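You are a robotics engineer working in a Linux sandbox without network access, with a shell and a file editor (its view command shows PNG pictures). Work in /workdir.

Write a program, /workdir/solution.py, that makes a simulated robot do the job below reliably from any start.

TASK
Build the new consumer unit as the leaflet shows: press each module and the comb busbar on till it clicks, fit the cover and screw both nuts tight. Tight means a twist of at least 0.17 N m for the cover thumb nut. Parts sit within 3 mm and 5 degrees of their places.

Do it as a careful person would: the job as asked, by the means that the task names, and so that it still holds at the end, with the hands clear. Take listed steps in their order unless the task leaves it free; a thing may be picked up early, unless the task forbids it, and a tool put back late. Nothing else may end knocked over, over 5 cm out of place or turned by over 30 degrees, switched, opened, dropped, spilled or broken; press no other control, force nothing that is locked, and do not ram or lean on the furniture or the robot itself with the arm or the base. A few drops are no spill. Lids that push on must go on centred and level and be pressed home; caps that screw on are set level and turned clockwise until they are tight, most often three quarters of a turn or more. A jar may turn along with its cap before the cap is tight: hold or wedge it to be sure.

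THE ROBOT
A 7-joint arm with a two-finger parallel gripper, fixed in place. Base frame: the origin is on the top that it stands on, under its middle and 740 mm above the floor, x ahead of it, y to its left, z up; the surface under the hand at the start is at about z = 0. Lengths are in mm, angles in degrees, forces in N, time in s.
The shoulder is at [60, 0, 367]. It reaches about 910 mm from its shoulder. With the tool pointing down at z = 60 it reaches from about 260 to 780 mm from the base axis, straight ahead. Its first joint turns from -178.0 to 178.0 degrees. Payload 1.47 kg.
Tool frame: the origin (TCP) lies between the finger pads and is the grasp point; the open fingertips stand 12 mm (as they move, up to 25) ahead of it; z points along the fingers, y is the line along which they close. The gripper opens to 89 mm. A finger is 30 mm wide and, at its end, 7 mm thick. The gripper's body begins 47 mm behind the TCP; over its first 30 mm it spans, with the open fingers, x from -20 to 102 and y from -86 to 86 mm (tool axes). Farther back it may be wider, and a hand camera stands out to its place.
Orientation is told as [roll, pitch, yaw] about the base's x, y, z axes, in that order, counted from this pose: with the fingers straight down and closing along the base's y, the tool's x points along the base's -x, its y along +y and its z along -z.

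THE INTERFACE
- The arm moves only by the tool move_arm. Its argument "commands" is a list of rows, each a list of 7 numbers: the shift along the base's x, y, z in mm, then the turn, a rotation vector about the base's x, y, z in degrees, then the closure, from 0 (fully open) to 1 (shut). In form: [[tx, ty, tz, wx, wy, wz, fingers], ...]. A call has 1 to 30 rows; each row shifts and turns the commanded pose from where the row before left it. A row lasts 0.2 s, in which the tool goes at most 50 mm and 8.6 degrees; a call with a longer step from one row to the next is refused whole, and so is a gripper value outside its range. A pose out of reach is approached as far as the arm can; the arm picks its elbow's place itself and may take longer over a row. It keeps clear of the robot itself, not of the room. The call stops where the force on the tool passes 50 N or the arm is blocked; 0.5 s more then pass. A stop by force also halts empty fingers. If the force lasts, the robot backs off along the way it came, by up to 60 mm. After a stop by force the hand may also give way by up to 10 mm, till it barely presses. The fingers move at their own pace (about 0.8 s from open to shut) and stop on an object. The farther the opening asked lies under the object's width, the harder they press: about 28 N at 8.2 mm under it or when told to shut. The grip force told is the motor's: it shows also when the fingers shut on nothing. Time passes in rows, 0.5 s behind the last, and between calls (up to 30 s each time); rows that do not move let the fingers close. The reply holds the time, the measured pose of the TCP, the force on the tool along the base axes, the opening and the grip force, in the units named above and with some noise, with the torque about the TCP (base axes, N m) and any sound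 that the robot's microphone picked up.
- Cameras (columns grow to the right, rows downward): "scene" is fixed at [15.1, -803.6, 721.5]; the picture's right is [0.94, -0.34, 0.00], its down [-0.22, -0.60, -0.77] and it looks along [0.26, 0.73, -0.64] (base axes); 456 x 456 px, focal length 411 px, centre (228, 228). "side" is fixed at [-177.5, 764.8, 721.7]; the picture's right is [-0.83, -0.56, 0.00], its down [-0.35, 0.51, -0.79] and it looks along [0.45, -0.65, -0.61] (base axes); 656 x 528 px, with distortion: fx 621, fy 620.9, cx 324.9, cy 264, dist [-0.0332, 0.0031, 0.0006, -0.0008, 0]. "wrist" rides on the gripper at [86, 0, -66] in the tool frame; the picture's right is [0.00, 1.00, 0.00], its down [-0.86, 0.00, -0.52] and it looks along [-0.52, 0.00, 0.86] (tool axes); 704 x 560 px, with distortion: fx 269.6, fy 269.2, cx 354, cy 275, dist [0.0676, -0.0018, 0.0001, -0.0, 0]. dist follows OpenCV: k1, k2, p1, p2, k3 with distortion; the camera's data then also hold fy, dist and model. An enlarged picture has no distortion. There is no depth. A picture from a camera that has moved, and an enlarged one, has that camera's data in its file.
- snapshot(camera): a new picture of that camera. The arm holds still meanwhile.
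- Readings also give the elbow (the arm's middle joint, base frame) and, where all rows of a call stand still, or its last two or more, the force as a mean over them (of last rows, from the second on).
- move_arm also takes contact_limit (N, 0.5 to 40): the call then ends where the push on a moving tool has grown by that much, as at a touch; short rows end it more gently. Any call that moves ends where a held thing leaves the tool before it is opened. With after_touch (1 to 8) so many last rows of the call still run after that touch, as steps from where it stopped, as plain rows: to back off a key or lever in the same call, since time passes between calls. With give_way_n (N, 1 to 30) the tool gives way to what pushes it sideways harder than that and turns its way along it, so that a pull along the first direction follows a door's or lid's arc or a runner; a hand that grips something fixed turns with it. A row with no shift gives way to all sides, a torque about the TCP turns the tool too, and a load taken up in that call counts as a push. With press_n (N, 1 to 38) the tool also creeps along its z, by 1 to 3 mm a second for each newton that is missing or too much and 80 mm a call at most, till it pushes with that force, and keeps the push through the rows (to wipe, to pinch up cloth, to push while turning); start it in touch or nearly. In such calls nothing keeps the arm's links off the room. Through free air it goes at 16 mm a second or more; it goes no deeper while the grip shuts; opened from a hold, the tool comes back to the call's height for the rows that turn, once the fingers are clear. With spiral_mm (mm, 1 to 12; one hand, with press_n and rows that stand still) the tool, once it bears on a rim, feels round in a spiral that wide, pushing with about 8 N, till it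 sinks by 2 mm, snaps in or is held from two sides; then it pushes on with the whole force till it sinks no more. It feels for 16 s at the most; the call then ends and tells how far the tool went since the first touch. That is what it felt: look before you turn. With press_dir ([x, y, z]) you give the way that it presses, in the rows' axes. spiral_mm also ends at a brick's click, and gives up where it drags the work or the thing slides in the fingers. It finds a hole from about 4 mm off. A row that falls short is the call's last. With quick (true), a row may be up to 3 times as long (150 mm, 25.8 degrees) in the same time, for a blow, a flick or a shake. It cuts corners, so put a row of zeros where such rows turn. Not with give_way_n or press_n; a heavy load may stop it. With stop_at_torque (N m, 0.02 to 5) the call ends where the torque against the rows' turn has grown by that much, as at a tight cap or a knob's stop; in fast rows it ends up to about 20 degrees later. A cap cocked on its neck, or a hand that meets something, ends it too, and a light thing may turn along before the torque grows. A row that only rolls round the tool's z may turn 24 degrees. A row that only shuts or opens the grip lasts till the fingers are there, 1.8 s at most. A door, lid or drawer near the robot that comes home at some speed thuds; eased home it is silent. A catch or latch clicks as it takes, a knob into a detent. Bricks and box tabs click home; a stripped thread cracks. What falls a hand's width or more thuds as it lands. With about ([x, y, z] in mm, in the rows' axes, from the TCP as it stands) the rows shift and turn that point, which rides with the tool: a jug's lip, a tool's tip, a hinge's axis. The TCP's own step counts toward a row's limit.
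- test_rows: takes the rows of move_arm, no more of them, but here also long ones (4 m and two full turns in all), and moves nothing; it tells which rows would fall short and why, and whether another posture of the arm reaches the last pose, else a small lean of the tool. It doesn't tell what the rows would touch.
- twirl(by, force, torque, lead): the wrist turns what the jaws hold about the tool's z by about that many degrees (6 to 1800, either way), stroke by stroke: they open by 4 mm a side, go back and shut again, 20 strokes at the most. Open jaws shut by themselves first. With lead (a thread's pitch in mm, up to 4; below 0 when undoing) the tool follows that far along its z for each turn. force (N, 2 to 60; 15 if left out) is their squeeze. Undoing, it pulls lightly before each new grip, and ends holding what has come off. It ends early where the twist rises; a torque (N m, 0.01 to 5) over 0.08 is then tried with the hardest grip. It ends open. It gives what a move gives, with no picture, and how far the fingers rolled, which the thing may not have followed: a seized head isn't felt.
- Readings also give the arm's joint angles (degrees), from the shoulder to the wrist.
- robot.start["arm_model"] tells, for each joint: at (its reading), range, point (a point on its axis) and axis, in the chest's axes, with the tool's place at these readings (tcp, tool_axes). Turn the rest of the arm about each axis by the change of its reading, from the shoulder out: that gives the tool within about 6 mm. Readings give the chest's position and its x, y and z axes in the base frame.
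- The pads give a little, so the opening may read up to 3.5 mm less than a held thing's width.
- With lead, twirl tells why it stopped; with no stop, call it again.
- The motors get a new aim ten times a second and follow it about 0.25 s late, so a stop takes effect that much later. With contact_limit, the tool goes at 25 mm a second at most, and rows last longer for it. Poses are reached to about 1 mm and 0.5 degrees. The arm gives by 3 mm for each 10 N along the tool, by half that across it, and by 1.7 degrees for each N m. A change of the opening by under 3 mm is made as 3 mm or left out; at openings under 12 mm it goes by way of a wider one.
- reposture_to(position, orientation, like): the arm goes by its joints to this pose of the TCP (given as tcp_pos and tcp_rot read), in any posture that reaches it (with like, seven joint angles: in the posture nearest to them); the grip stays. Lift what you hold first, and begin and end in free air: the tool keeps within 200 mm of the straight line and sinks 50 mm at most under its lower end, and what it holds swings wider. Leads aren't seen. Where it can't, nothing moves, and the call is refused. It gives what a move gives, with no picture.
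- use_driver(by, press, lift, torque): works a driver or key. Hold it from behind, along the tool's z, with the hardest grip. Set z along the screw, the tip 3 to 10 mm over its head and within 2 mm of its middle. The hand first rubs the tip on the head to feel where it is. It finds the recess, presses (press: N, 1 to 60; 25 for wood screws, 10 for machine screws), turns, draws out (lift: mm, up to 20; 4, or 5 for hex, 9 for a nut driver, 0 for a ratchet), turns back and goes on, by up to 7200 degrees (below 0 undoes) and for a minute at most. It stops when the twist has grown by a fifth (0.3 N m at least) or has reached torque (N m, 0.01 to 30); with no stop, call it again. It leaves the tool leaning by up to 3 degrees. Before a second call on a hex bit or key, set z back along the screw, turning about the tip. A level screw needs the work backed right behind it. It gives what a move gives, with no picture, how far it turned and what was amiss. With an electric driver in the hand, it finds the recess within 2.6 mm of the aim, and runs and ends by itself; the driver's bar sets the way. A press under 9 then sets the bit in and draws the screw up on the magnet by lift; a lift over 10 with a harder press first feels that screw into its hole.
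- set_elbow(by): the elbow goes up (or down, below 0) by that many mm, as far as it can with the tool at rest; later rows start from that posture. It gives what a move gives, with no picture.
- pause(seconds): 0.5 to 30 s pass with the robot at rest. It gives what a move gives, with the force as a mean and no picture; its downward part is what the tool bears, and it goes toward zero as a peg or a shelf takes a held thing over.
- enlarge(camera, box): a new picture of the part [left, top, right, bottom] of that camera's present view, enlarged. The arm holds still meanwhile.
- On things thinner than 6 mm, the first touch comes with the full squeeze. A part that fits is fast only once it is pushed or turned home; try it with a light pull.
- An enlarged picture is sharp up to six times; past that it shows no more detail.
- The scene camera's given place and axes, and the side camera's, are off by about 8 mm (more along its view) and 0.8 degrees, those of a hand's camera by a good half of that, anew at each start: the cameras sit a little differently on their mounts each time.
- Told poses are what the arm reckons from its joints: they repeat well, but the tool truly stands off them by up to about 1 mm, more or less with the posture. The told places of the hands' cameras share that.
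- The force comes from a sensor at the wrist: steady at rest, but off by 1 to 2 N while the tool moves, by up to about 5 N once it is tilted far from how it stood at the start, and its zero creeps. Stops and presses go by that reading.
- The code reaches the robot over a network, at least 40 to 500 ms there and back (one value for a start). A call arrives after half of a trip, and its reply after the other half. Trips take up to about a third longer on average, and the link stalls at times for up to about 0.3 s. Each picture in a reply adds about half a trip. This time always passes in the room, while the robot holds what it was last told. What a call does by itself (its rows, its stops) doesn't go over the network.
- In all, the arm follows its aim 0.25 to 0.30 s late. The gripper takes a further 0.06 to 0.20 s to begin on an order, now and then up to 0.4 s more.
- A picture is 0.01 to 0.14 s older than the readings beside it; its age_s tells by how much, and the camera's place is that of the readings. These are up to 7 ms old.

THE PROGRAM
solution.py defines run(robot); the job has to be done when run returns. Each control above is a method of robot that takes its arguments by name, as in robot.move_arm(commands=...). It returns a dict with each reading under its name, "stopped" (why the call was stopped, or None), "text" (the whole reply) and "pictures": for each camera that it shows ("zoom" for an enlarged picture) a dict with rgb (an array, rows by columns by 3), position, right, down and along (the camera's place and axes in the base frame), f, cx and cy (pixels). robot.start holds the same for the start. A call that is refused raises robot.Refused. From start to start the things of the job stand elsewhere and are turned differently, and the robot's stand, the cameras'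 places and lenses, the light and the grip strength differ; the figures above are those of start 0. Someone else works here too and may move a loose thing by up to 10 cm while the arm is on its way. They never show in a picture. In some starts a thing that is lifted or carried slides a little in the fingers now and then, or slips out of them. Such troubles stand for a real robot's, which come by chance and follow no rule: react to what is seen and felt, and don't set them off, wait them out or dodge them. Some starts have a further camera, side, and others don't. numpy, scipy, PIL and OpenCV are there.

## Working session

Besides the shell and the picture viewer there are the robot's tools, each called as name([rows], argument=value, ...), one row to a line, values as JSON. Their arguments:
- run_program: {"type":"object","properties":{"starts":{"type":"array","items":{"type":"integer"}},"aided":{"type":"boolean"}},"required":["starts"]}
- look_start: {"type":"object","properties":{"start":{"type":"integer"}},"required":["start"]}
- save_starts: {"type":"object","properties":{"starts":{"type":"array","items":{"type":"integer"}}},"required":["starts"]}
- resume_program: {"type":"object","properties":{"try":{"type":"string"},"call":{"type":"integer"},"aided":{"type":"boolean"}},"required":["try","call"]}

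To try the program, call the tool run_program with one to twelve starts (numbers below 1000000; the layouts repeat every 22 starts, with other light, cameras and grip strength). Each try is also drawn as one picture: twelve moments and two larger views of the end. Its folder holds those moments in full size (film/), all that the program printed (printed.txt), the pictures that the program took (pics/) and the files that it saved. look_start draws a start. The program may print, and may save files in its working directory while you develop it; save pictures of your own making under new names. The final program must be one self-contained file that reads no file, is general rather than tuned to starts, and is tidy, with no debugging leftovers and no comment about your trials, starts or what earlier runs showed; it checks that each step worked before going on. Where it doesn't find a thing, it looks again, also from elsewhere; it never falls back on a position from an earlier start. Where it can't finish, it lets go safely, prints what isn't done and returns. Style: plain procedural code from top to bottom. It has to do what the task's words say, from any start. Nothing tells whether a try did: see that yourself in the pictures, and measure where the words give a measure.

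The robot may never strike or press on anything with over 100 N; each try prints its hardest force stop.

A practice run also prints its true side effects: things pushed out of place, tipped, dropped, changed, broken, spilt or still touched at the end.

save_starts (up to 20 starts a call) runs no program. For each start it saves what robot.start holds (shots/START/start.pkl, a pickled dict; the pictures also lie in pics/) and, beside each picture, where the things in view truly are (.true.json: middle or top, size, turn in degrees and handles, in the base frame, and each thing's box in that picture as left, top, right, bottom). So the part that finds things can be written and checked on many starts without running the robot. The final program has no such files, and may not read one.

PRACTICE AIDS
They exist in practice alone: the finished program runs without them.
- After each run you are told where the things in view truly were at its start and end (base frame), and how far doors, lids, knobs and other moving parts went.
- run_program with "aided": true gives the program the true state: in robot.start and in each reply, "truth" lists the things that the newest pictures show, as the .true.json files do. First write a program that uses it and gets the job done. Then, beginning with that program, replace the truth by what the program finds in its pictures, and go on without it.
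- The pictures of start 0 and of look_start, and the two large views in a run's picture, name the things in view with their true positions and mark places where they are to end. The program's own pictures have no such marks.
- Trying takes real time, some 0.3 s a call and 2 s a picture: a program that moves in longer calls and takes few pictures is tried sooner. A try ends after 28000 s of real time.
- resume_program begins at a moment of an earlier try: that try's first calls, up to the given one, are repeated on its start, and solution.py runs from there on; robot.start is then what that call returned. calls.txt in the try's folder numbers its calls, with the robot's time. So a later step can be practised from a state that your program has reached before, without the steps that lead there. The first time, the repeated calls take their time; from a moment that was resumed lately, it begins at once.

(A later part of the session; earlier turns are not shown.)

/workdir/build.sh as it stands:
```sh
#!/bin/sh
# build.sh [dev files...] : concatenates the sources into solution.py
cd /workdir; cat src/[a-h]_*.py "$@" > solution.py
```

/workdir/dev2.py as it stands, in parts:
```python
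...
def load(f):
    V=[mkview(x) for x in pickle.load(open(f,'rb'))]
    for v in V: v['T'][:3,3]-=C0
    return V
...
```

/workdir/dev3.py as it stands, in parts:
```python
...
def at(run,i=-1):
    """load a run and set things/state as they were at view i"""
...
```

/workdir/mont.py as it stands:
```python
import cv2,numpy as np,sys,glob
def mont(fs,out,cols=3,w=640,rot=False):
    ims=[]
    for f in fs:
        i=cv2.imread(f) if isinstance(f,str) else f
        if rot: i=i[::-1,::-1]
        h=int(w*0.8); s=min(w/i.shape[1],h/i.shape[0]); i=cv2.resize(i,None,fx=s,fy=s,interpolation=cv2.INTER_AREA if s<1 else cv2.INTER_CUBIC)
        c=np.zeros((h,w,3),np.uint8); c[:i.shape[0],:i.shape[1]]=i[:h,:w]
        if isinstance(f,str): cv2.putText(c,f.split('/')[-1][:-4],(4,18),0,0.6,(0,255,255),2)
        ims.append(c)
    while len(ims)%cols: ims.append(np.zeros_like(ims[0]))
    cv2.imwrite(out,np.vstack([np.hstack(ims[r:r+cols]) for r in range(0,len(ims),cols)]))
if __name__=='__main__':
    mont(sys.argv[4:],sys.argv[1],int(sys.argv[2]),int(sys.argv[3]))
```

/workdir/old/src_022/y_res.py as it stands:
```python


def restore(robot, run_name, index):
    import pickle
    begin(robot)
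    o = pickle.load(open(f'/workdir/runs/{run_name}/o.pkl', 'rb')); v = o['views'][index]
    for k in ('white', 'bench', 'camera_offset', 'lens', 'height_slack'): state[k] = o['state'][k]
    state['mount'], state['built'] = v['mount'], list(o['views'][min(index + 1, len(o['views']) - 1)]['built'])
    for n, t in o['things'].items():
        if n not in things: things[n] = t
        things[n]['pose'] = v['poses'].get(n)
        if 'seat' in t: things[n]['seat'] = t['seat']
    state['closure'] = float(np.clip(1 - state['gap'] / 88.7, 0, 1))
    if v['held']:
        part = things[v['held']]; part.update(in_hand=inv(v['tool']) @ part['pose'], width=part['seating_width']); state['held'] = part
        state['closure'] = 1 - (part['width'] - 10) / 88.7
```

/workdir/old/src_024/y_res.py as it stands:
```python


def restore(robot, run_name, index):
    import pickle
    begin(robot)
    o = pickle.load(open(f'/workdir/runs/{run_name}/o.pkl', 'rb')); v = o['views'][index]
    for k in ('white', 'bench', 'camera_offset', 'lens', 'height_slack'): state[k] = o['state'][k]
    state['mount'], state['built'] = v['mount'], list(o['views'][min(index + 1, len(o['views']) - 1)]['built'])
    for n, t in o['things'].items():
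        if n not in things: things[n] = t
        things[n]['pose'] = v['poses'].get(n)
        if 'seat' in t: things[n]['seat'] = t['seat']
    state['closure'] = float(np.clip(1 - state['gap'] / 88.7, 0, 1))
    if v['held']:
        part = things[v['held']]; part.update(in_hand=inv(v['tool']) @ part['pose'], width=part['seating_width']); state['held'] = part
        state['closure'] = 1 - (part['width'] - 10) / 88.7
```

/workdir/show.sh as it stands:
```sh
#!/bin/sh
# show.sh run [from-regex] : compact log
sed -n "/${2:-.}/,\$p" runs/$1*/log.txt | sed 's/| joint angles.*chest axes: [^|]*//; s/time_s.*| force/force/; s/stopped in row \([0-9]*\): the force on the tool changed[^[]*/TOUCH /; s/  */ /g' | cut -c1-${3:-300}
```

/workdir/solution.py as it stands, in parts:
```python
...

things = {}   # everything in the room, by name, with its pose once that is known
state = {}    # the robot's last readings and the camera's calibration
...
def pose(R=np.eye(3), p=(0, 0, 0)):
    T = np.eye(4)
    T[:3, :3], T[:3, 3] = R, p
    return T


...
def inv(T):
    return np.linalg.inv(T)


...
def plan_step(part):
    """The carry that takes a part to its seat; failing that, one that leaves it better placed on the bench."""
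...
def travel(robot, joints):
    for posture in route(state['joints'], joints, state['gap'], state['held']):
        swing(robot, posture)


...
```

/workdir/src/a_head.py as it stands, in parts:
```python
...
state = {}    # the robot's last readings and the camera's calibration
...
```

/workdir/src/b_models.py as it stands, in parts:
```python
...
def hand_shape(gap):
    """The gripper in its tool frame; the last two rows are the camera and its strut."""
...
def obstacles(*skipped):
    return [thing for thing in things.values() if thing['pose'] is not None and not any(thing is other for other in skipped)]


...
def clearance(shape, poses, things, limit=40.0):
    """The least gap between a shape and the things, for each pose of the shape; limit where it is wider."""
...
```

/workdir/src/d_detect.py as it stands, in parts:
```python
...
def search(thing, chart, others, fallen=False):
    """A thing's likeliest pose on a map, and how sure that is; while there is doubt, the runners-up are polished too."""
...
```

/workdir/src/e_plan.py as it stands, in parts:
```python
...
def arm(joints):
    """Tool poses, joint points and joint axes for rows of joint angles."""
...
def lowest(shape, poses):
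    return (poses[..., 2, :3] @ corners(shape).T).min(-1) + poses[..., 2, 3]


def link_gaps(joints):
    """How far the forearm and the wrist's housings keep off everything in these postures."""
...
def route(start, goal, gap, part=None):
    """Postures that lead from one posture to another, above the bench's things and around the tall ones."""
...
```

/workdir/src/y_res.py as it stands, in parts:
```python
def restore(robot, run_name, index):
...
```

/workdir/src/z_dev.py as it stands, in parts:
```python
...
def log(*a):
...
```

View /workdir/runs/029_start190/film.png

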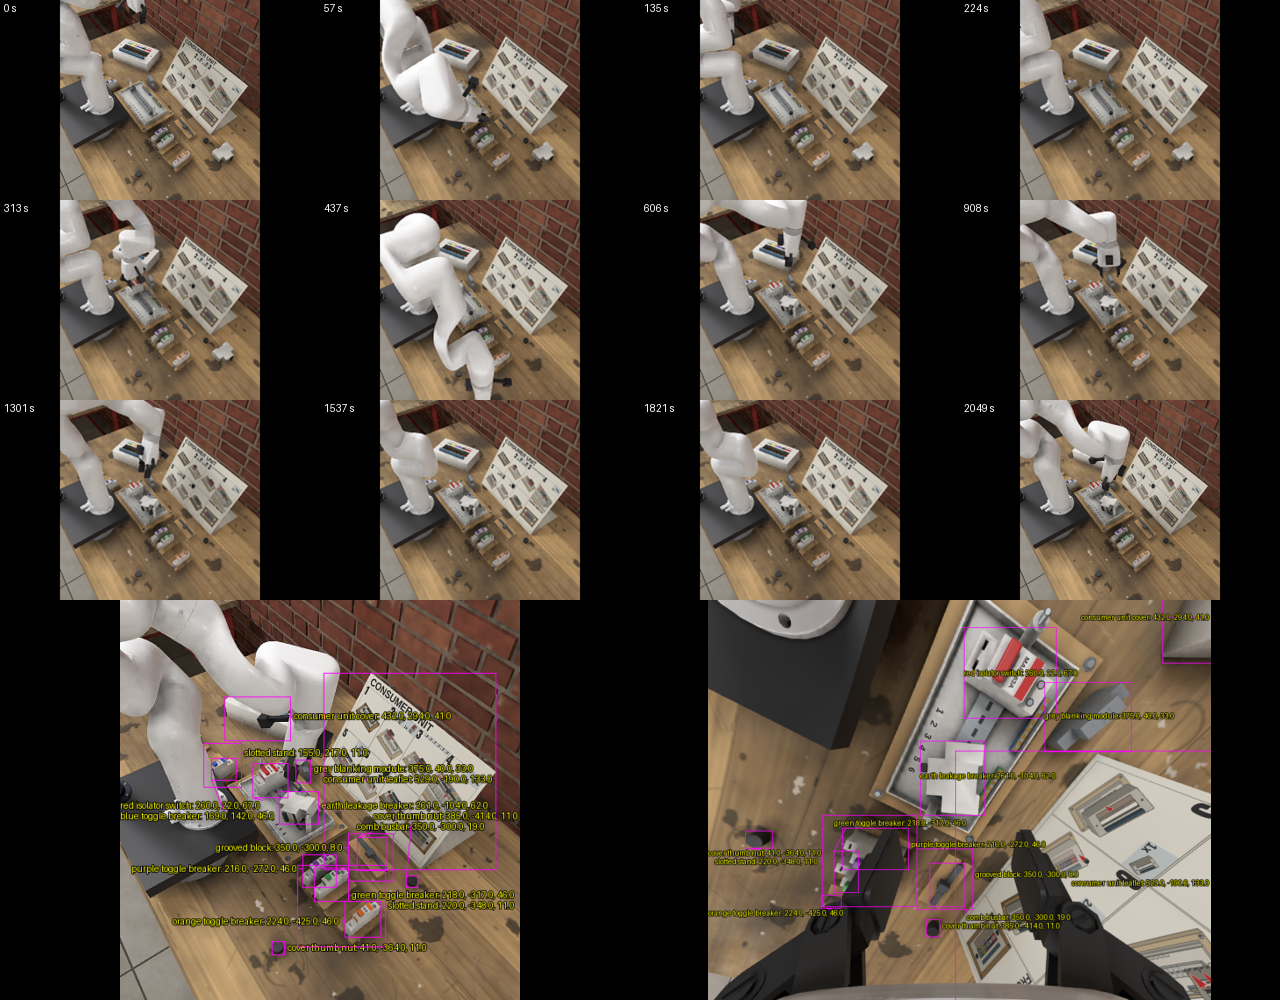

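```bash
cd /workdir && ./show.sh 029_start193 "===== blue" 260 | sed -n 1,32p; echo ------; ./show.sh 029_start182 "===== blue" 220 | sed -n 1,26p; echo -----; grep -c "swing off" runs/029*/log.txt
```

```text
[282 v55 564s] ===== blue breaker
[286 v57 570s] find blue bre [232.5 101.8 45.1] yaw -85 up [-0. 0. 1.] 0.71
[286 v57 570s] plan seat 45.00 65.00 [ 8.5 0. 72.2] [ 0. 0. -1.] [ 260. -108.7 29.8]
[291 v58 580s] hover blue bre [232.5 102. 45.2] yaw -85 up [0. 0. 1.] 0.70 [0.1 0.2]
[299 v58 593s] grip 44.80 24.90 [-0.4, 0.5, 2.2]
[306 v58 606s] STOP move_arm stopped in row 1: the arm was blocked (arm near the robot's body); the commanded pose is now the measured one [346.4, -30.2, 182.5] 44.80
[306 v58 606s] TROUBLE blue breaker the arm stopped on its way (stopped in row 1: the arm was blocked (arm near the robot's body); the commanded pose is now the measured one)
[308 v59 607s] in hand 0.85 [-0.4 -0.4 -0.2] [0.2 0.3 0.1]
[308 v59 607s] plan seat 45.00 65.00 [ 9.2 0.4 72.4] [ 0. -0. -1.] [ 260. -108.7 29.8]
[315 v59 617s] STOP move_arm stopped in row 1: the arm was blocked (arm near the robot's body); the commanded pose is now the measured one [357.4, -90.0, 188.5] 44.80
[316 v59 618s] STOP move_arm stopped in row 1: the arm was blocked (arm near the robot's body); the commanded pose is now the measured one [357.4, -90.1, 188.4] 44.80
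[317 v59 620s] STOP move_arm stopped in row 1: the arm was blocked (arm near the robot's body); the commanded pose is now the measured one [357.4, -90.1, 188.4] 44.80
[317 v59 620s] TROUBLE blue breaker the arm stopped on its way (stopped in row 1: the arm was blocked (arm near the robot's body); the commanded pose is now the measured one)
[319 v60 621s] in hand 0.86 [-0. 0.1 0.2] [ 0. -0.1 -0. ]
[319 v60 621s] plan seat 45.00 65.00 [ 9.2 0.6 72.6] [ 0. -0. -1.] [ 260. -108.7 29.8]
[323 v61 626s] in hand 0.89 [ 0.1 -0.5 -0.3] [0.1 0.2 0.1]
[323 v61 626s] sight 0.77 [-0. 0.5 0. ] off [-0. 0.7 90.1] [ 0.2 -0.4 -0.2]
[327 v61 633s] lowered [ 0.2 -1.4 -0.1]
[328 v62 633s] in hand 0.89 [0.1 0.5 0.3] [-0.4 -0.2 -0.1]
[328 v62 633s] sight 0.88 [-0.2 -0.1 -0.2] off [ 2.4 -1.5 13.9] [-0.7 -0.1 0.5]
[333 v62 639s] lowered [ 0.3 0.2 -0.2]
[334 v63 639s] in hand 0.87 [ 0.2 -0.1 -0.4] [-0. 0. -0.]
[334 v63 639s] sight 0.89 [-0.2 0.2 -0.1] off [0.7 0.1 8.1] [ 0.4 -0.1 -0.1]
[335 v63 640s] lowered [ 0.7 -0.3 -0.2]
[336 v63 641s] reach TOUCH 3.57
[336 v63 641s] lowered [ 0.4 -0.3 1.5]
[337 v63 643s] press 14 {} [-2.6, 0.9, 12.8] 
[337 v63 643s] at [ 0.6 -0.4 1.4]
[338 v63 645s] press 22 {} [-3.4, 1.0, 21.1] 
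[338 v63 645s] at [ 0.6 -0.3 1.2]
[339 v63 647s] SOUND ['heard: snap']
[339 v63 647s] press 30 {} [-5.2, 1.5, 28.7] 
------
[200 v43 386s] ===== blue breaker
[204 v45 393s] find blue bre [228.9 -2.3 45. ] yaw -89 up [-0. -0. 1.] 0.77
[204 v45 393s] plan seat 45.00 65.00 [ 8.5 0. 72.2] [ 0. 0. -1.] [ 310.2 -208.8 28.9]
[210 v46 407s] hover blue bre [228.4 -2.4 45. ] yaw -89 up [-0. -0. 1.] 0.74 [0.5 0.1]
[212 v46 413s] reach SHORT 23.54
[213 v46 415s] TROUBLE blue breaker the fingers didn't get down to it
[225 v48 435s] find blue bre [228.5 -2.7 45. ] yaw -89 up [-0. -0. 1.] 0.76
[225 v48 435s] plan seat 45.00 65.00 [ 8.5 0. 72.2] [ 0. 0. -1.] [ 310.2 -208.8 28.9]
[230 v49 446s] hover blue bre [228.1 -2.5 45. ] yaw -89 up [ 0. -0. 1.] 0.71 [0.5 0.7]
[237 v49 459s] grip 45.20 25.10 [-0.6, -0.2, 1.6]
[248 v50 476s] loose 0.93 0.94
[248 v50 476s] in hand 0.93 [-1.4 -0.3 4.9] [ 0.2 -1. -0.2]
[248 v50 476s] TROUBLE blue breaker it has moved in the fingers
[250 v51 478s] in hand 0.92 [ 0.2 -0.4 0.2] [ 0. 0. -0.]
[250 v51 478s] plan seat 45.00 65.00 [ 7.6 0.5 76.9] [-0. 0. -1.] [ 310.2 -208.8 28.9]
[252 v52 480s] in hand 0.91 [-0. 0.2 -0.1] [ 0. -0. 0.]
[252 v52 480s] sight 0.79 [ 0.4 -0.4 -0. ] off [-0.7 0.4 91.4] [-0. -0.2 -0.5]
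[255 v52 486s] lowered [ 0.1 0.5 -0.1]
[256 v53 486s] in hand 0.84 [ 0.2 -0.1 -0.3] [-0.1 -0.1 0.1]
[256 v53 486s] sight 0.88 [ 0.4 -0.8 0.1] off [ 2. 0.8 14.1] [0.2 0.3 0.2]
[261 v53 493s] lowered [-0.3 -0. -0.1]
[262 v54 493s] in hand 0.85 [-0.4 0. -0. ] [ 0.1 0.1 -0.1]
[262 v54 493s] sight 0.88 [ 0.8 -1. 0.2] off [-0.1 0.1 7.9] [ 0.1 0. -0. ]
[262 v54 493s] lowered [-0.3 0.1 -0.1]
[263 v54 495s] reach TOUCH 3.06
[263 v54 495s] lowered [0.6 0.4 1. ]
-----
runs/029_start177/log.txt:0
runs/029_start178/log.txt:0
runs/029_start182/log.txt:0
runs/029_start187/log.txt:0
runs/029_start189/log.txt:0
runs/029_start190/log.txt:0
runs/029_start193/log.txt:0
runs/029_start194/log.txt:0
```

```bash
cd /workdir && ./show.sh 029_start178 "===== busbar" 200 | grep -v "sight\|lowered\|press\| at \|twirl" | sed -n 1,70p
```

```text
[460 v96 808s] ===== busbar
[464 v98 814s] find busbar [ 415.1 -333.7 7.7] yaw -115 up [-0. 0.5 0.9] 0.86
[464 v98 814s] plan aside 15.60 35.60 [ 0. 8.2 39.6] [ 0. 0. -1.] [ 81.6 -425.2 0.3]
[467 v99 823s] hover busbar [ 415.1 -333.3 7.7] yaw -115 up [-0. 0.5 0.9] 0.89 [0.4 0.1]
[470 v99 832s] grip 15.80 26.10 [1.1, 0.2, 1.5]
[477 v100 842s] in hand 0.76 [-0.7 0.6 -0.4] [-0. -0.1 -0.2]
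[480 v100 850s] reach TOUCH 4.24
[480 v100 850s] put 0.18
[487 v102 859s] find busbar [ 89.4 -429.5 7.8] yaw 60 up [0. 0.5 0.9] 0.93
[487 v102 859s] plan seat 15.60 35.60 [ 0. -9.3 43.4] [ 0. -0.3 -1. ] [275.5 -67.7 66.8]
[490 v103 866s] hover busbar [ 89.3 -429.9 7.8] yaw 60 up [0. 0.5 0.9] 0.93 [0.5 0. ]
[494 v103 876s] grip 15.80 24.80 [1.2, -0.6, 1.3]
[496 v103 879s] SOUND ['heard: thud']
[496 v103 879s] STOP move_arm stopped in row 6: the held thing left the tool; the commanded pose is now the measured one [105.9, -439.2, 154.8] 6.10
[496 v103 879s] TROUBLE busbar it slipped out of the fingers
[501 v105 886s] find busbar [ 62.2 -402.4 11.2] yaw 71 up [ 0. 0. -1.] 0.87
[501 v105 886s] plan aside 15.60 35.60 [ 0. -28.6 -6.6] [-0. 0.9 0.5] [ 100.3 -544.1 8. ]
[504 v106 894s] hover busbar [ 62. -402. 11.2] yaw 71 up [ 0. -0. -1.] 0.88 [0.4 0.1]
[507 v106 902s] grip 15.80 24.20 [1.1, 0.1, 1.7]
[515 v107 913s] loose 0.41 0.49
[515 v107 913s] in hand 0.41 [ 0.4 -0.1 -0.7] [-0.6 0. 0.6]
[520 v107 924s] reach TOUCH 5.67
[520 v107 924s] put 1.60
[527 v109 934s] find busbar [ 91. -550.5 12.3] yaw 120 up [-0. -1. -0.2] 0.70
[527 v109 934s] plan aside 15.60 35.60 [ 0. -29.7 26.3] [ 0. 0.9 -0.5] [ 206.6 -544.1 0.5]
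[530 v110 940s] hover busbar [ 90.2 -550.9 12.3] yaw 120 up [-0. -1. -0.2] 0.73 [0.9 0.3]
[541 v110 958s] grip 15.80 24.80 [0.8, -0.1, 1.1]
[547 v111 965s] loose 0.08 0.12
[547 v111 965s] in hand 0.08 [ 0.5 -0.5 0.8] [-0.1 -0. -0. ]
[551 v111 974s] reach TOUCH 14.65
[552 v111 977s] TROUBLE busbar it met something on its way down to the bench
[554 v112 978s] loose 0.00 0.10
[554 v112 978s] in hand 0.00 [-0.5 0.5 -0.8] [0.1 0. 0. ]
[554 v112 978s] plan aside 15.60 35.60 [ 0.7 -29.4 25.9] [-0. 0.9 -0.5] [ 60. -573.2 0.5]
[556 v113 980s] loose 0.00 0.09
[556 v113 980s] in hand 0.00 [-0. 0. 0.] [ 0. -0. 0.]
[560 v113 989s] reach TOUCH 15.04
[561 v113 991s] TROUBLE busbar it met something on its way down to the bench
[563 v114 993s] loose 0.05 0.11
[563 v114 993s] in hand 0.05 [ 0.1 -0.5 0.5] [-0. -0. -0.]
[563 v114 993s] plan aside 15.60 35.60 [ 1.1 -29.8 26.1] [-0. 0.9 -0.5] [ 60. -363.2 0.5]
[566 v115 996s] loose 0.06 0.12
[566 v115 996s] in hand 0.06 [0. 0. 0.] [-0. 0. 0.]
[569 v115 1004s] reach TOUCH 14.22
[570 v115 1007s] TROUBLE busbar it met something on its way down to the bench
[572 v116 1008s] loose 0.05 0.90
[572 v116 1008s] in hand 0.05 [2.9 0.6 9. ] [0.3 6.4 0.1]
[572 v116 1008s] plan aside 15.60 35.60 [ 0.4 -37. 31.8] [ 0. 0.8 -0.6] [ 90. 433.2 0.5]
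[580 v117 1022s] in hand 0.91 [0.2 0.5 0.7] [-0.1 -0. -0.2]
[582 v117 1029s] reach TOUCH 4.69
[582 v117 1029s] put 0.53
[589 v119 1038s] find busbar [ 91.3 449.3 10.8] yaw -0 up [ 0. -1. -0.2] 0.52
[593 v121 1051s] find busbar [ 91.2 449.3 10.8] yaw -0 up [ 0. -1. -0.2] 0.57
[593 v121 1051s] fallen busbar [ 91.4 449.4 11.2] yaw -0 up [ 0. -1. -0.1] 0.60
[593 v121 1051s] plan aside 15.60 35.60 [ 0. -31.9 21. ] [ 0. 1. -0.3] [ 60. 373.2 0.5]
[596 v122 1076s] hover busbar [ 90.9 449.5 10.8] yaw 0 up [ 0. -1. -0.2] 0.70 [0.3 0.2]
[603 v122 1089s] grip 15.80 26.60 [1.1, 0.0, 1.4]
[609 v123 1096s] in hand 0.93 [ 0.1 -0.4 -0.5] [ 0.1 0. -0.1]
[615 v123 1107s] reach TOUCH 4.85
[615 v123 1107s] put 0.72
[622 v125 1117s] find busbar [ 61.3 381. 11.2] yaw -0 up [ 0. -0.8 0.5] 0.88
[622 v125 1117s] plan aside 15.60 35.60 [ 0. -12.1 40.8] [ 0. 0.3 -1. ] [304.8 461.6 0.3]
[625 v126 1125s] hover busbar [ 60.6 381.4 11.2] yaw 0 up [ 0. -0.8 0.5] 0.93 [0.8 0.3]
[631 v126 1137s] grip 15.80 25.50 [1.3, -0.2, 1.9]
[637 v127 1146s] in hand 0.82 [-0.8 -0.5 -0.4] [ 0.2 0. -0.1]
[642 v127 1156s] reach TOUCH 5.32
[642 v127 1156s] put 1.33
[649 v129 1166s] find busbar [300.2 469.3 7.6] yaw -151 up [-0. 0.5 0.9] 0.82
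[649 v129 1166s] plan seat 15.60 35.60 [ 0. -9.3 43.4] [ 0. -0.3 -1. ] [275.5 -67.7 66.8]
[652 v130 1173s] hover busbar [300.5 469.3 7.6] yaw -151 up [-0. 0.5 0.9] 0.88 [0.3 0.1]
```

```bash
cd /workdir && cat dev3.py && cat fall.py && cat crop.py
```

```text
import pickle,sys,time,os,glob
_f=[f for f in sorted(glob.glob('/workdir/src/[a-h]_*.py'))]
exec(compile(''.join(open(f).read() for f in _f),'all','exec'))
import dev
from mont import mont
np.set_printoptions(precision=2,suppress=True,linewidth=170)
if 'state' not in globals(): state={}
state['mount']=np.eye(4); state['shunned']=[]
def oldviews(O):
    V=[]
    for tag,T,pic,gap in O:
        v=dev.view(pic,T); M=pose(Rotation.from_euler('xyz',(-31.13,0,90),degrees=True).as_matrix(),(86.41,0,-66.13))
        told=v['T'].copy(); told[:3,3]=T[:3,3]+(told@inv(M))[:3,:3]@M[:3,3]
        im=v['im'].astype(np.float32)
        if 'dist' in pic:
            m=cv2.undistort(np.full(im.shape[:2],255,np.uint8),v['K'],np.array(pic['dist']))<250
            im=cv2.inpaint(v['im'],m.astype(np.uint8),1,cv2.INPAINT_NS).astype(np.float32) if 0 else im
        V.append(dict(im=v['im'],image=cv2.GaussianBlur(im,(0,0),.8),K=v['K'],told=told,hand=[dict(shape=hand_shape(gap)[:-2],pose=told@inv(M))],tag=tag))
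    return V
def wire(v,things,s=1,im=None):
    if im is None: im=cv2.resize(np.clip(v['image'],0,255).astype(np.uint8)[...,::-1],None,fx=s,fy=s,interpolation=cv2.INTER_CUBIC)
    c=camera_of(v)
    for t in things:
        e=visible_edges(v,c,t['shape'],t['pose'],[o for o in things if o is not t]+v['hand'],1.5)
        for a in project(v['K'],c,apply(t['pose'],e[0])): cv2.circle(im,tuple(int(x) for x in (a+.5)*s),1,(255,0,255),-1)
    return im
NAMES={'consumer unit cover':'cover','red isolator switch':'isolator','earth leakage breaker':'rcd','purple toggle breaker':'purple','blue toggle breaker':'blue','orange toggle breaker':'orange','yellow toggle breaker':'yellow','green toggle breaker':'green','grey blanking module':'blank','comb busbar':'busbar','cover thumb nut':'nut','consumer unit leaflet':'leaflet','grooved block':'block','slotted stand':'stand'}
def tlist(t):
    o=[]
    for x in t:
        n=NAMES[x['name']]
        if not any(a==n and np.linalg.norm(np.array(x['centre'])-b['centre'])<8 for a,b in o): o.append((n,x))
    return o
def centred(R,c,sh): return pose(R,np.array(c)-R@bounds(sh).mean(0))
NAMES.update({'earth leakage breaker':'earth leakage breaker','grey blanking module':'blanking module',**{f'{c} toggle breaker':f'{c} breaker' for c in 'purple blue orange yellow green'.split()}})
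def white_of(V):
    px=np.vstack([v['image'][30:420:4,40:660:4].reshape(-1,3) for v in V]); m=px.min(1); return np.median(px[m>np.percentile(m,93)],0)
class Lazy(dict):
    def __missing__(self,k):
        if k!='image': raise KeyError(k)
        self[k]=cv2.imdecode(self['jpg'],1).astype(np.float32); return self[k]
def loadrun(d):
    o=pickle.load(open(f'/workdir/runs/{d}/o.pkl','rb'))
    o['views']=[Lazy(v,likeness={}) for v in o['views']]
    things.clear(); things.update(make_parts())
    add_fixture('pedestal', [box((-215, 141), (-130, 219), (70, 101), 'slate'), disc(0, 0, 110, (0, 70), 'slate'), disc(-90, 180, 45, (101, 1200), 'slate')])
    add_fixture('column', [disc(60, 0, 65, (101, 430), 'white')])
    state.update(o['state']); state['held']=None; state['shunned']=[]
    return o['views'],tlist(o['truth'])
def err(th,T,t):
    c=middle(dict(th,pose=T)); e=[(np.linalg.norm(c-x['centre']),(heading(T)-x['yaw']+180)%360-180 if x['tilt']<80 else 0) for a,x in t if a in th['name']]
    return '%.0f/%.0f'%min(e) if e else '?'

def log(*a):
    a=list(a)
    if len(a)>2 and isinstance(a[1],dict):
        T=a[2]; a[1:3]=[a[1]['name'][:8],None if T is None else '%s yaw %.0f up %s'%(middle(dict(a[1],pose=T)).round(1),heading(T),T[2,:3].round(1))]
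    print(*[round(float(x),2) if isinstance(x,(float,np.floating)) else x for x in a])
def at(run,i=-1):
    """load a run and set things/state as they were at view i"""
    d=os.path.basename(sorted(glob.glob(f'/workdir/runs/{run}*'))[0]); V,t=loadrun(d); o=pickle.load(open(f'/workdir/runs/{d}/o.pkl','rb')); v=V[i]
    prepare_parts()
    for n,x in o['things'].items():
        if n not in things: things[n]=x
        if 'seat' in x: things[n]['seat']=x['seat']
        things[n]['pose']=v['poses'].get(n)
    state.update(mount=v['mount'],tool=v['tool'],joints=v['joints'],gap=v['gap'],built=list(v['built']))
    if v['held']:
        p=state['held']=things[v['held']]; p.update(in_hand=inv(v['tool'])@p['pose'],width=v['gap'])
    return V,t
# fall.py RUN...: redo each four-view search with the present code; compare with the truth
from dev3 import *
import dev3,re
dev3.log=lambda *a: L.append(a[3])
for d in sorted(sum([glob.glob(f'runs/{p}*/o.pkl') for p in sys.argv[1:]],[])):
    d=d.split('/')[1]; V,t=at(d); state['height_slack']=.1; out=''; seen={}
    for l in open(f'runs/{d}/log.txt'):
        m=re.match(r'\[\d+ v(\d+) \d+s\] fallen (\w+).* ([\d.]+)$',l)
        if not m: continue
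        i=int(m[1]); v=V[i]; part=things[v['tag']]
        seen[v['tag']]=seen.get(v['tag'],0)+1
        if seen[v['tag']]>2: continue
        for n in things: things[n]['pose']=v['poses'].get(n)
        state['built']=v['built']
        if part['pose'] is None: continue
        c=middle(part); L=[]; t0=time.time(); ok=find(part,V[i-3:i+1],0.3,c,220,True)
        xs=[x for x in v['truth'] if NAMES[x['name']] in part['name']]
        if xs:
            x=min(xs,key=lambda x:np.linalg.norm(x['centre']-c))
            e='true %s t%d away %d err %.1f'%(np.array(x['centre']).round(),x['tilt'],np.linalg.norm(x['centre']-c),np.linalg.norm(x['centre']-middle(part)))
        else: e='not in view'
        print(d[4:],i,m[2][:4],m[3],'>',np.round(L,2),ok,e,'%.0fs'%(time.time()-t0),flush=True)
        for w in V[i-3:i+1]: w.pop('image',0); w['likeness'].clear()
import sys; sys.path.insert(0,'/workdir')
from dev3 import *
# crop.py RUN name v1,v2,.. [wire] [margin]
d=os.path.basename(glob.glob(f'runs/{sys.argv[1]}*')[0]); V,t=loadrun(d); ims=[]
name=[n for n in things if n.startswith(sys.argv[2])][0]
for i in eval('['+sys.argv[3]+']'):
    v=V[i]; state['mount']=v['mount']; P=v['poses'][name]; th=dict(things[name],pose=P)
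    mg=float(sys.argv[5]) if len(sys.argv)>5 else 15
    uv=project(v['K'],camera_of(v),apply(th['pose'],corners(th['shape']))); c=(uv.min(0)+uv.max(0))/2; r=np.ptp(uv,axis=0).max()/2+mg
    M=np.array([[250/r,0,250-c[0]*250/r],[0,250/r,200-c[1]*250/r]])
    im=cv2.warpAffine(np.clip(v['image']*1.3,0,255).astype(np.uint8)[...,::-1],M,(500,400),flags=cv2.INTER_CUBIC)
    if len(sys.argv)>4 and sys.argv[4]=='1':
        e=visible_edges(v,camera_of(v),th['shape'],P,v['hand'],1.5)
        for p in project(v['K'],camera_of(v),apply(P,e[0])): cv2.circle(im,tuple(int(x) for x in M@[*p,1]),1,(255,0,255),-1)
    cv2.putText(im,str(i),(4,18),0,0.6,(0,255,255),2); ims.append(im)
mont(ims,'v/a.png',min(4,len(ims)),500 if len(ims)<4 else 420)
```

```bash
cd /workdir && cat > t5.py <<'E'
from dev3 import *
V,t=at('029_start190',50)
print([x for x in V[50]['truth'] if 'earth' in x['name']])
ims=[np.clip(V[i]['image']*1.1,0,255).astype(np.uint8)[...,::-1].copy() for i in (47,48,49,50,77,78)]
mont(ims,'v/a.png',3,520)
for i in (45,46): print(V[i]['joints'])
V,t=at('029_start193',59)
for i in (58,59,60,61):
    q=V[i]['joints']; T,p,a=arm(q[None]); print(q.round(), p[0,3:].round().tolist(), T[0,:3,3].round(), T[0,:3,2].round(2))
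E
python t5.py
```

```text
[{'name': 'earth leakage breaker', 'centre': [261.0, -104.0, 62.0], 'size': [36.0, 86.0, 75.0], 'yaw': -65.0, 'tilt': 90, 'foot_top_z': [34.0, 89.0]}]
[ 102.2   21.7 -121.6  153.4 -152.2  -41.6   47.2]
[ 103.9   24.3 -124.4  153.  -151.7  -44.8   46. ]
[-82.  22. 124. 154. 152. -42. -30.] [[115.0, -78.0, 649.0], [266.0, 160.0, 440.0], [266.0, 160.0, 440.0], [234.0, 92.0, 343.0]] [234.  93. 193.] [ 0.  0. -1.]
[-81.  13. 116. 161. 108. -47. -21.] [[114.0, -38.0, 657.0], [253.0, 133.0, 384.0], [253.0, 133.0, 384.0], [291.0, 27.0, 334.0]] [346. -30. 208.] [ 0.37 -0.39 -0.85]
[-90.  11. 112. 161. 102. -44. -15.] [[108.0, -37.0, 658.0], [278.0, 88.0, 377.0], [278.0, 88.0, 377.0], [306.0, -23.0, 332.0]] [357. -90. 208.] [ 0.34 -0.45 -0.83]
[-123.   20.  106.  147.  150.  -42.  -83.] [[55.0, -100.0, 647.0], [337.0, -107.0, 439.0], [337.0, -107.0, 439.0], [262.0, -116.0, 342.0]] [ 261. -117.  192.] [-0.   -0.01 -1.  ]
```

View /workdir/v/a.png

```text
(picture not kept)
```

```bash
cd /workdir && cat > slips.py <<'E'
import glob,re
n=0
for f in sorted(glob.glob('runs/0[12][0-9]_*/log.txt')):
    r=f.split('/')[1]
    if r[:3] in('024','026','027') or r<'019': continue
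    n+=1; L=open(f).read().split('\n'); out=[]
    for i,l in enumerate(L):
        if 'TROUBLE' in l and 'slipped out' in l:
            nx=next((x for x in L[i+1:] if re.search(r'\] plan |cpu',x)),''); j=L.index(nx,i)
            fd=[x for x in L[i+1:j] if re.search(r'\] (find|fallen) ',x)]
            last=re.sub(r' +',' ',fd[-1].split('] ',1)[1]) if fd else ''
            m=re.search(r'(move_arm|reposture_to)',L[i-1]+L[i-2])
            out.append('   %s %s | %s'%(m and m[1][:4], len(fd), last[:70]))
    if out: print(r,L[-2][-9:]); print('\n'.join(out))
print(n)
E
python slips.py
```

```text
019_start113  built 12
   move 1 | find orange b [ 258.3 -230.7 31.3] yaw 131 up [ 1. 0. -0.] 0.86
019_start116  built 12
   move 1 | find isolator [543. -77.2 17.6] yaw 24 up [-1. 0. -0.] 0.78
   move 1 | find yellow b [233.3 114.2 30.7] yaw 3 up [-1. 0. -0.] 0.76
   None 1 | find busbar [572.1 -39.9 3.9] yaw -104 up [-0. 1. 0.] 0.62
020_start119  built 12
   move 1 | find orange b [ 240.7 -364.2 45. ] yaw -66 up [-0. 0. 1.] 0.68
023_start130  built 12
   move 1 | find yellow b [229.9 292.3 45. ] yaw -94 up [0. 0. 1.] 0.66
023_start131  built 12
   repo 1 | find isolator [349. 351.8 17.9] yaw 77 up [1. 0. 0.] 0.80
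   move 1 | find purple b [ 144.4 -374.3 45. ] yaw -72 up [-0. 0. 1.] 0.73
   move 1 | find purple b [ 144.2 -373.3 45. ] yaw -72 up [0. 0. 1.] 0.70
025_start146  built 10
   move 1 | find purple b [ 216.2 -273.4 45.1] yaw -87 up [ 0. -0. 1.] 0.71
   move 3 | fallen orange b [ 225.3 -390.9 31.1] yaw 75 up [ 1. -0. -0.] 0.82
   move 189 | fallen left nut None 0.00
025_start150  built 12
   move 1 | find right nu [ 306. -398.4 12.5] yaw 13 up [-0. 1. 0.] 0.69
025_start151  built 12
   move 1 | find busbar [ 460.9 -326.3 10.7] yaw 77 up [ 0. 1. -0.] 0.70
   move 1 | find busbar [507.6 -39.1 7.7] yaw 86 up [-0. 0.5 0.9] 0.93
025_start160  built 12
   move 1 | find earth le [ 203.6 -591.5 37. ] yaw -145 up [-0. 0. 1.] 0.73
   repo 1 | find blanking [495.2 -58.1 32.9] yaw 149 up [ 0. -0. 1.] 0.68
028_start146  built 12
   None 1 | find isolator [ 55.4 486.9 17.8] yaw -1 up [-1. -0. -0.] 0.75
   None 1 | find isolator [134.6 371.4 17.8] yaw -171 up [ 1. 0. -0.] 0.75
   move 1 | find purple b [ 216.5 -273.3 45.1] yaw -87 up [-0. 0. 1.] 0.69
   repo 3 | fallen blue bre [-68.9 239.4 8.1] yaw 24 up [-1. -0. -0.] 0.59
   repo 1 | find blue bre [ 89.2 425.3 8.8] yaw 38 up [-1. -0. 0.] 0.76
   move 1 | find green br [ 225.4 -316.3 45.1] yaw -86 up [ 0. -0. 1.] 0.71
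   repo 1 | find cover [479.3 339.6 40.8] yaw 42 up [0. 0. 1.] 0.75
   repo 1 | find left nut [419. 141.1 12.5] yaw 34 up [0. 1. 0.] 0.75
028_start149  built 12
   move 1 | find isolator [163.3 361.6 17.8] yaw -167 up [-1. -0. 0.] 0.70
   move 1 | find yellow b [215.9 253.7 45. ] yaw -85 up [-0. -0. 1.] 0.66
028_start154  built 12
   move 1 | find isolator [487. 179.6 17.8] yaw -109 up [1. 0. 0.] 0.82
028_start168 4 built 1
   repo 527 | fallen earth le [ 188.3 -743.1 53. ] yaw -111 up [ 0. -1. 0.] 0.20
029_start178  built 12
   move 1 | find isolator [228.1 291.1 45. ] yaw -101 up [-0. 0. 1.] 0.73
   move 1 | find busbar [ 62.2 -402.4 11.2] yaw 71 up [ 0. 0. -1.] 0.87
029_start190 8 built 1
   move 1 | find earth le [ 92.8 -509.7 17.8] yaw 172 up [-1. 0. -0.] 0.85
   repo 42 | fallen earth le [ 281.8 -108.1 77.5] yaw -170 up [-0.2 0.7 -0.6] 0.53
029_start194  built 12
   repo 1 | find blanking [393.1 140.9 32.9] yaw -12 up [0. 0. 1.] 0.74
   move 1 | find left nut [ 326.9 -342.2 10.1] yaw 173 up [ 0. -0. 1.] 0.84
50
```

```bash
cd /workdir && cat sub.py; cp -r src old/src_029; cat > t5.py <<'E'
from dev3 import *
import dev3
V,t=at('029_start193',59)
part=state['held']
a=V[58]['joints']; b=V[61]['joints']
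for s in np.linspace(0,1,9):
    q=a+(b-a)*s; T,p,_=arm(q[None])
    print(q.round(), T[0,:3,3].round(), 'hand',[(o['name'][:5],round(float(clearance(hand_shape(45),T,[o])[0]))) for o in obstacles(part) if clearance(hand_shape(45),T,[o])[0]<40],'low',lowest(part['solid'],T[0]@part['in_hand']).round(),'link',link_gaps(q[None]).round())
for k in range(2):
    r=route(a,b,45,part)
    for q in r: print(q.round(), arm(q[None])[0][0,:3,3].round())
    print()
print(pickle.load(open('shots/0/start.pkl','rb')).keys())
E
python t5.py; cat src/y_res.py src/y_run.py src/y_exp.py; sed -n 298,320p runs/029_start193/calls.txt | cut -c1-260
```

```text
def sub(f,a,b):
    f='/workdir/src/'+{'a':'a_head','b':'b_models','c':'c_vision','d':'d_detect','e':'e_plan','f':'f_motion','g':'g_steps','h':'h_job','z':'z_dev'}[f]+'.py'
    s=open(f).read(); assert s.count(a)==1,(f,a,s.count(a)); open(f,'w').write(s.replace(a,b))
[-82.  22. 124. 154. 152. -42. -30.] [234.  93. 193.] hand [] low 120.0 link [40.]
[-87.  22. 121. 154. 152. -42. -37.] [248.  72. 193.] hand [] low 120.0 link [40.]
[-92.  22. 119. 153. 151. -42. -43.] [260.  49. 193.] hand [] low 120.0 link [40.]
[-98.  21. 117. 152. 151. -42. -50.] [269.  24. 193.] hand [] low 120.0 link [40.]
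[-103.   21.  115.  151.  151.  -42.  -56.] [275.  -3. 193.] hand [] low 120.0 link [40.]
[-108.   21.  112.  150.  151.  -42.  -63.] [277. -31. 192.] hand [] low 120.0 link [40.]
[-113.   21.  110.  149.  151.  -42.  -70.] [275. -60. 192.] hand [] low 120.0 link [40.]
[-118.   20.  108.  148.  150.  -42.  -76.] [270. -89. 192.] hand [] low 120.0 link [40.]
[-123.   20.  106.  147.  150.  -42.  -83.] [ 261. -117.  192.] hand [] low 119.0 link [40.]
[-103.   19.  115.  151.  152.  -44.  -56.] [260. -11. 193.]
[-123.   20.  106.  147.  150.  -42.  -83.] [ 261. -117.  192.]

[-103.   19.  115.  151.  152.  -44.  -56.] [260. -11. 193.]
[-123.   20.  106.  147.  150.  -42.  -83.] [ 261. -117.  192.]

dict_keys(['stopped', 'text', 'time_s', 'tcp_pos', 'tcp_rot', 'force', 'torque', 'finger_gap', 'grip_force', 'joint angles', 'elbow', 'chest position', 'chest axes', 'pictures', 'arm_model'])


def restore(robot, run_name, index):
    import pickle
    robot.start.setdefault('pictures', {}).setdefault('wrist', {'f': 1, 'cx': 1, 'cy': 1, 'position': np.zeros(3)}); begin(robot)
    o = pickle.load(open(f'/workdir/runs/{run_name}/o.pkl', 'rb')); v = o['views'][index]
    for k in ('white', 'bench', 'camera_offset', 'lens', 'height_slack'): state[k] = o['state'][k]
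    state['mount'], state['built'] = v['mount'], list(o['views'][min(index + 1, len(o['views']) - 1)]['built'])
    for n, t in o['things'].items():
        if n not in things: things[n] = t
        things[n]['pose'] = v['poses'].get(n)
        if 'seat' in t: things[n]['seat'] = t['seat']
    state['closure'] = float(np.clip(1 - state['gap'] / 88.7, 0, 1))
    if v['held']:
        part = things[v['held']]; part.update(in_hand=inv(v['tool']) @ part['pose'], width=v['gap'], seating=True, gripped=inv(v['tool']) @ part['pose']); state['held'] = part
        state['closure'] = 1 - (part['width'] - 10) / 88.7
RESUME = ('025_start145', 104)
def run(robot):
    restore(robot, *RESUME)
    for name in [*MODULES, 'busbar', 'cover', *NUTS]:
        if name not in state['built']:
            log('=====', name); install(robot, things[name])
    lift(robot, 200)

def run(robot):
    np.set_printoptions(precision=1, suppress=True, linewidth=200)
    state.update(held=None, heard='', closure=1-65/88.7)
    note(robot.start)
    print(state['joints'], state['tool'][:3,3])
    T=state['tool'].copy()
    r=robot.test_rows(commands=[[0,0,-105,0,0,0,state['closure']]]); print(r['text'][:600], [k for k in r])
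    for k in range(7):
        r=glide(robot, shift(z=-16*(k+1))@T, 60, rest=1); print(state['joints'], (state['tool']-T)[:3,3], rotvec(state['tool'][:3,:3]@T[:3,:3].T), r['stopped'], r['text'][:100] if 'short' in r['text'] else '')
    print(r['text'])
    glide(robot, shift(z=100)@T)
    for x,y,z in ((260,22,200),(260,22,160),(260,22,135)):
        Tt=shift(x,y,z)@turn(z=90)@DOWN
        angles = Rotation.from_matrix((Tt @ DOWN)[:3, :3]).as_euler('xyz', degrees=True)
        try:
            if z==200: note(robot.reposture_to(position=[x,y,z], orientation=angles.tolist()))
            else: glide(robot,Tt)
            print(state['joints'], state['tool'][:3,3])
        except robot.Refused as e: print(e)
    for dz in (-25,-45,-75):
        print(robot.test_rows(commands=[[0,0,dz,0,0,0,state['closure']]])['text'][:400])
298 591.7 s move_arm
299 593.3 s move_arm
300 594.6 s move_arm
301 597.0 s move_arm
302 600.8 s reposture_to
303 601.9 s reposture_to
304 603.1 s reposture_to
305 604.3 s move_arm
306 605.6 s move_arm
307 607.0 s move_arm
308 607.2 s enlarge
309 609.8 s reposture_to
310 610.9 s move_arm
311 613.0 s move_arm
312 614.0 s move_arm
313 615.3 s move_arm
314 616.3 s move_arm
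315 617.4 s move_arm
316 618.2 s move_arm
317 619.5 s move_arm
318 621.0 s move_arm
319 621.1 s enlarge
320 622.9 s reposture_to
```

```bash
cd /workdir && cat > src/y_exp.py <<'E'
def run(robot):
    np.set_printoptions(precision=0, suppress=True, linewidth=200)
    restore(robot, '029_start193', 58)
    part = things['blue breaker']; H = inv(pose(np.array([[-1,0,0],[0,1,0],[0,0,-1.]]), (8.5,0,72.2)))
    part.update(in_hand=H, gripped=H, width=45.0, seating=True, pose=state['tool'] @ H); state['held'] = part; state['closure'] = 1 - 35 / 88.7
    plan = plan_step(part); goal = plan['place']['laden']['joints']
    print('from', state['joints'], 'goal', goal)
    class R:
        Refused = robot.Refused
        def reposture_to(self, **k):
            try: r = robot.reposture_to(**k)
            except robot.Refused as e:
                print('refused', np.array(k['like']), np.array(k['position']), str(e)[:200]); raise
            print('repo', np.array(k['like']), '->', np.array(r['joint angles']), r['stopped']); return r
        def move_arm(self, **k):
            r = robot.move_arm(**k); print('move', np.array(r['joint angles']), r['stopped']); return r
    try: travel(R(), goal)
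    except RuntimeError as e: print(e)
E
./build.sh src/y_res.py src/y_exp.py && sed -i 's/^things = {}/log = lambda *a: None\nthings = {}/' solution.py
```

```text
(no output)
```

resume_program(try="029_start193", call=301, aided=true)

```text
start 193: the program ran to its end; ended at 621 s after 22 calls; force stops 0; side effects: cu blue is still touched; picture: runs/030_start193/film.png
truly, at the start (base frame, mm): consumer unit cover middle [490.0, 248.0, 41.0], turned -33.0 degrees; red isolator switch middle [44.0, 338.0, 18.0], turned 177.0 degrees; earth leakage breaker middle [450.0, -555.0, 18.0], turned 156.0 degrees; purple toggle breaker middle [103.0, -319.0, 46.0], turned -75.0 degrees; blue toggle breaker middle [232.0, 102.0, 46.0], turned -85.0 degrees; orange toggle breaker middle [142.0, -467.0, 46.0], turned -75.0 degrees; yellow toggle breaker middle [218.0, 254.0, 46.0], turned -85.0 degrees; green toggle breaker middle [114.0, -363.0, 46.0], turned -75.0 degrees; grey blanking module middle [228.0, 147.0, 41.0], turned -85.0 degrees; comb busbar middle [389.0, -341.0, 8.0], turned -103.0 degrees; cover thumb nut middle [249.0, -516.0, 11.0], turned -150.0 degrees; cover thumb nut middle [315.0, -633.0, 11.0], turned 63.0 degrees; consumer unit leaflet middle [565.0, -190.0, 133.0], turned -91.0 degrees; grooved block middle [320.0, -350.0, 8.0], turned -90.0 degrees; slotted stand middle [122.0, -393.0, 11.0], turned -75.0 degrees
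truly, at the end (base frame, mm): consumer unit cover middle [490.0, 248.0, 41.0], turned -33.0 degrees; red isolator switch middle [260.0, -28.0, 67.0], turned -90.0 degrees; earth leakage breaker middle [260.0, -64.0, 67.0], turned -90.0 degrees; purple toggle breaker middle [260.0, -91.0, 67.0], turned -90.0 degrees; blue toggle breaker middle [260.0, -126.0, 157.0], turned 90.0 degrees; orange toggle breaker middle [142.0, -467.0, 46.0], turned -75.0 degrees; yellow toggle breaker middle [218.0, 254.0, 46.0], turned -85.0 degrees; green toggle breaker middle [114.0, -363.0, 46.0], turned -75.0 degrees; grey blanking module middle [228.0, 147.0, 41.0], turned -85.0 degrees; comb busbar middle [389.0, -341.0, 8.0], turned -103.0 degrees; cover thumb nut middle [249.0, -516.0, 11.0], turned -150.0 degrees; cover thumb nut middle [315.0, -633.0, 11.0], turned 63.0 degrees; grooved block middle [320.0, -350.0, 8.0], turned -90.0 degrees; consumer unit leaflet middle [565.0, -190.0, 133.0], turned -91.0 degrees; slotted stand middle [225.0, 178.0, 11.0], turned -85.0 degrees; slotted stand middle [122.0, -393.0, 11.0], turned -75.0 degrees
from [-76.  25. 120. 155. 148. -43. -24.] goal [ -30.  -38.   -0.  174.    0.   44. -120.]
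repo [-66.  16. 113. 153. 131. -39. -34.] -> [-64.  18. 113. 153. 130. -39. -32.] None
repo [-60.   8. 104. 154. 116. -30. -39.] -> [-58.  10. 103. 154. 113. -31. -36.] None
refused [-51.  -3.  89. 159.  94. -15. -52.] [403.  84. 171.] it found no way there; nothing moved
repo [-54.   3.  96. 156. 103. -23. -44.] -> [-54.   5.  96. 157. 101. -25. -42.] None
refused [-51.  -3.  89. 159.  94. -15. -52.] [403.  84. 171.] it found no way there; nothing moved
repo [-52.   0.  93. 158.  99. -19. -48.] -> [-52.   4.  93. 158.  95. -24. -45.] None
refused [-51.  -3.  89. 159.  94. -15. -52.] [403.  84. 171.] it found no way there; nothing moved
move [-51.  12.  90. 159.  87. -30. -50.] None
refused [-47. -16.  69. 161.  67.   8. -57.] [424.  44. 176.] it found no way there; nothing moved
refused [-49.  -2.  79. 160.  77. -11. -53.] [421.  68. 165.] it found no way there; nothing moved
refused [-50.   5.  85. 160.  82. -20. -52.] [414.  77. 166.] it found no way there; nothing moved
refused [-50.   9.  87. 159.  85. -25. -51.] [408.  81. 168.] it found no way there; nothing moved
move [-52.  14.  88. 158.  86. -30. -54.] None
repo [-50.   5.  85. 160.  82. -20. -52.] -> [-51.  12.  86. 159.  84. -26. -56.] None
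refused [-49.  -2.  79. 160.  77. -11. -53.] [421.  68. 165.] it found no way there; nothing moved
repo [-49.   2.  82. 160.  79. -16. -53.] -> [-51.   7.  84. 158.  84. -21. -59.] None
refused [-49.  -2.  79. 160.  77. -11. -53.] [421.  68. 165.] it found no way there; nothing moved
move [-56.   8.  88. 158.  84. -20. -64.] None
repo [-47. -16.  69. 161.  67.   8. -57.] -> [-44. -14.  65. 162.  64.   6. -55.] None
repo [-37. -22.  46. 164.  49.  23. -77.] -> [-38. -22.  47. 164.  50.  23. -78.] None
repo [ -33.  -28.   23.  168.   24.   37. -101.] -> [-30. -27.  20. 168.  22.  36. -99.] None
repo [ -30.  -38.   -0.  174.    0.   44. -120.] -> [ -30.  -38.   -1.  173.   -1.   44. -120.] None
```

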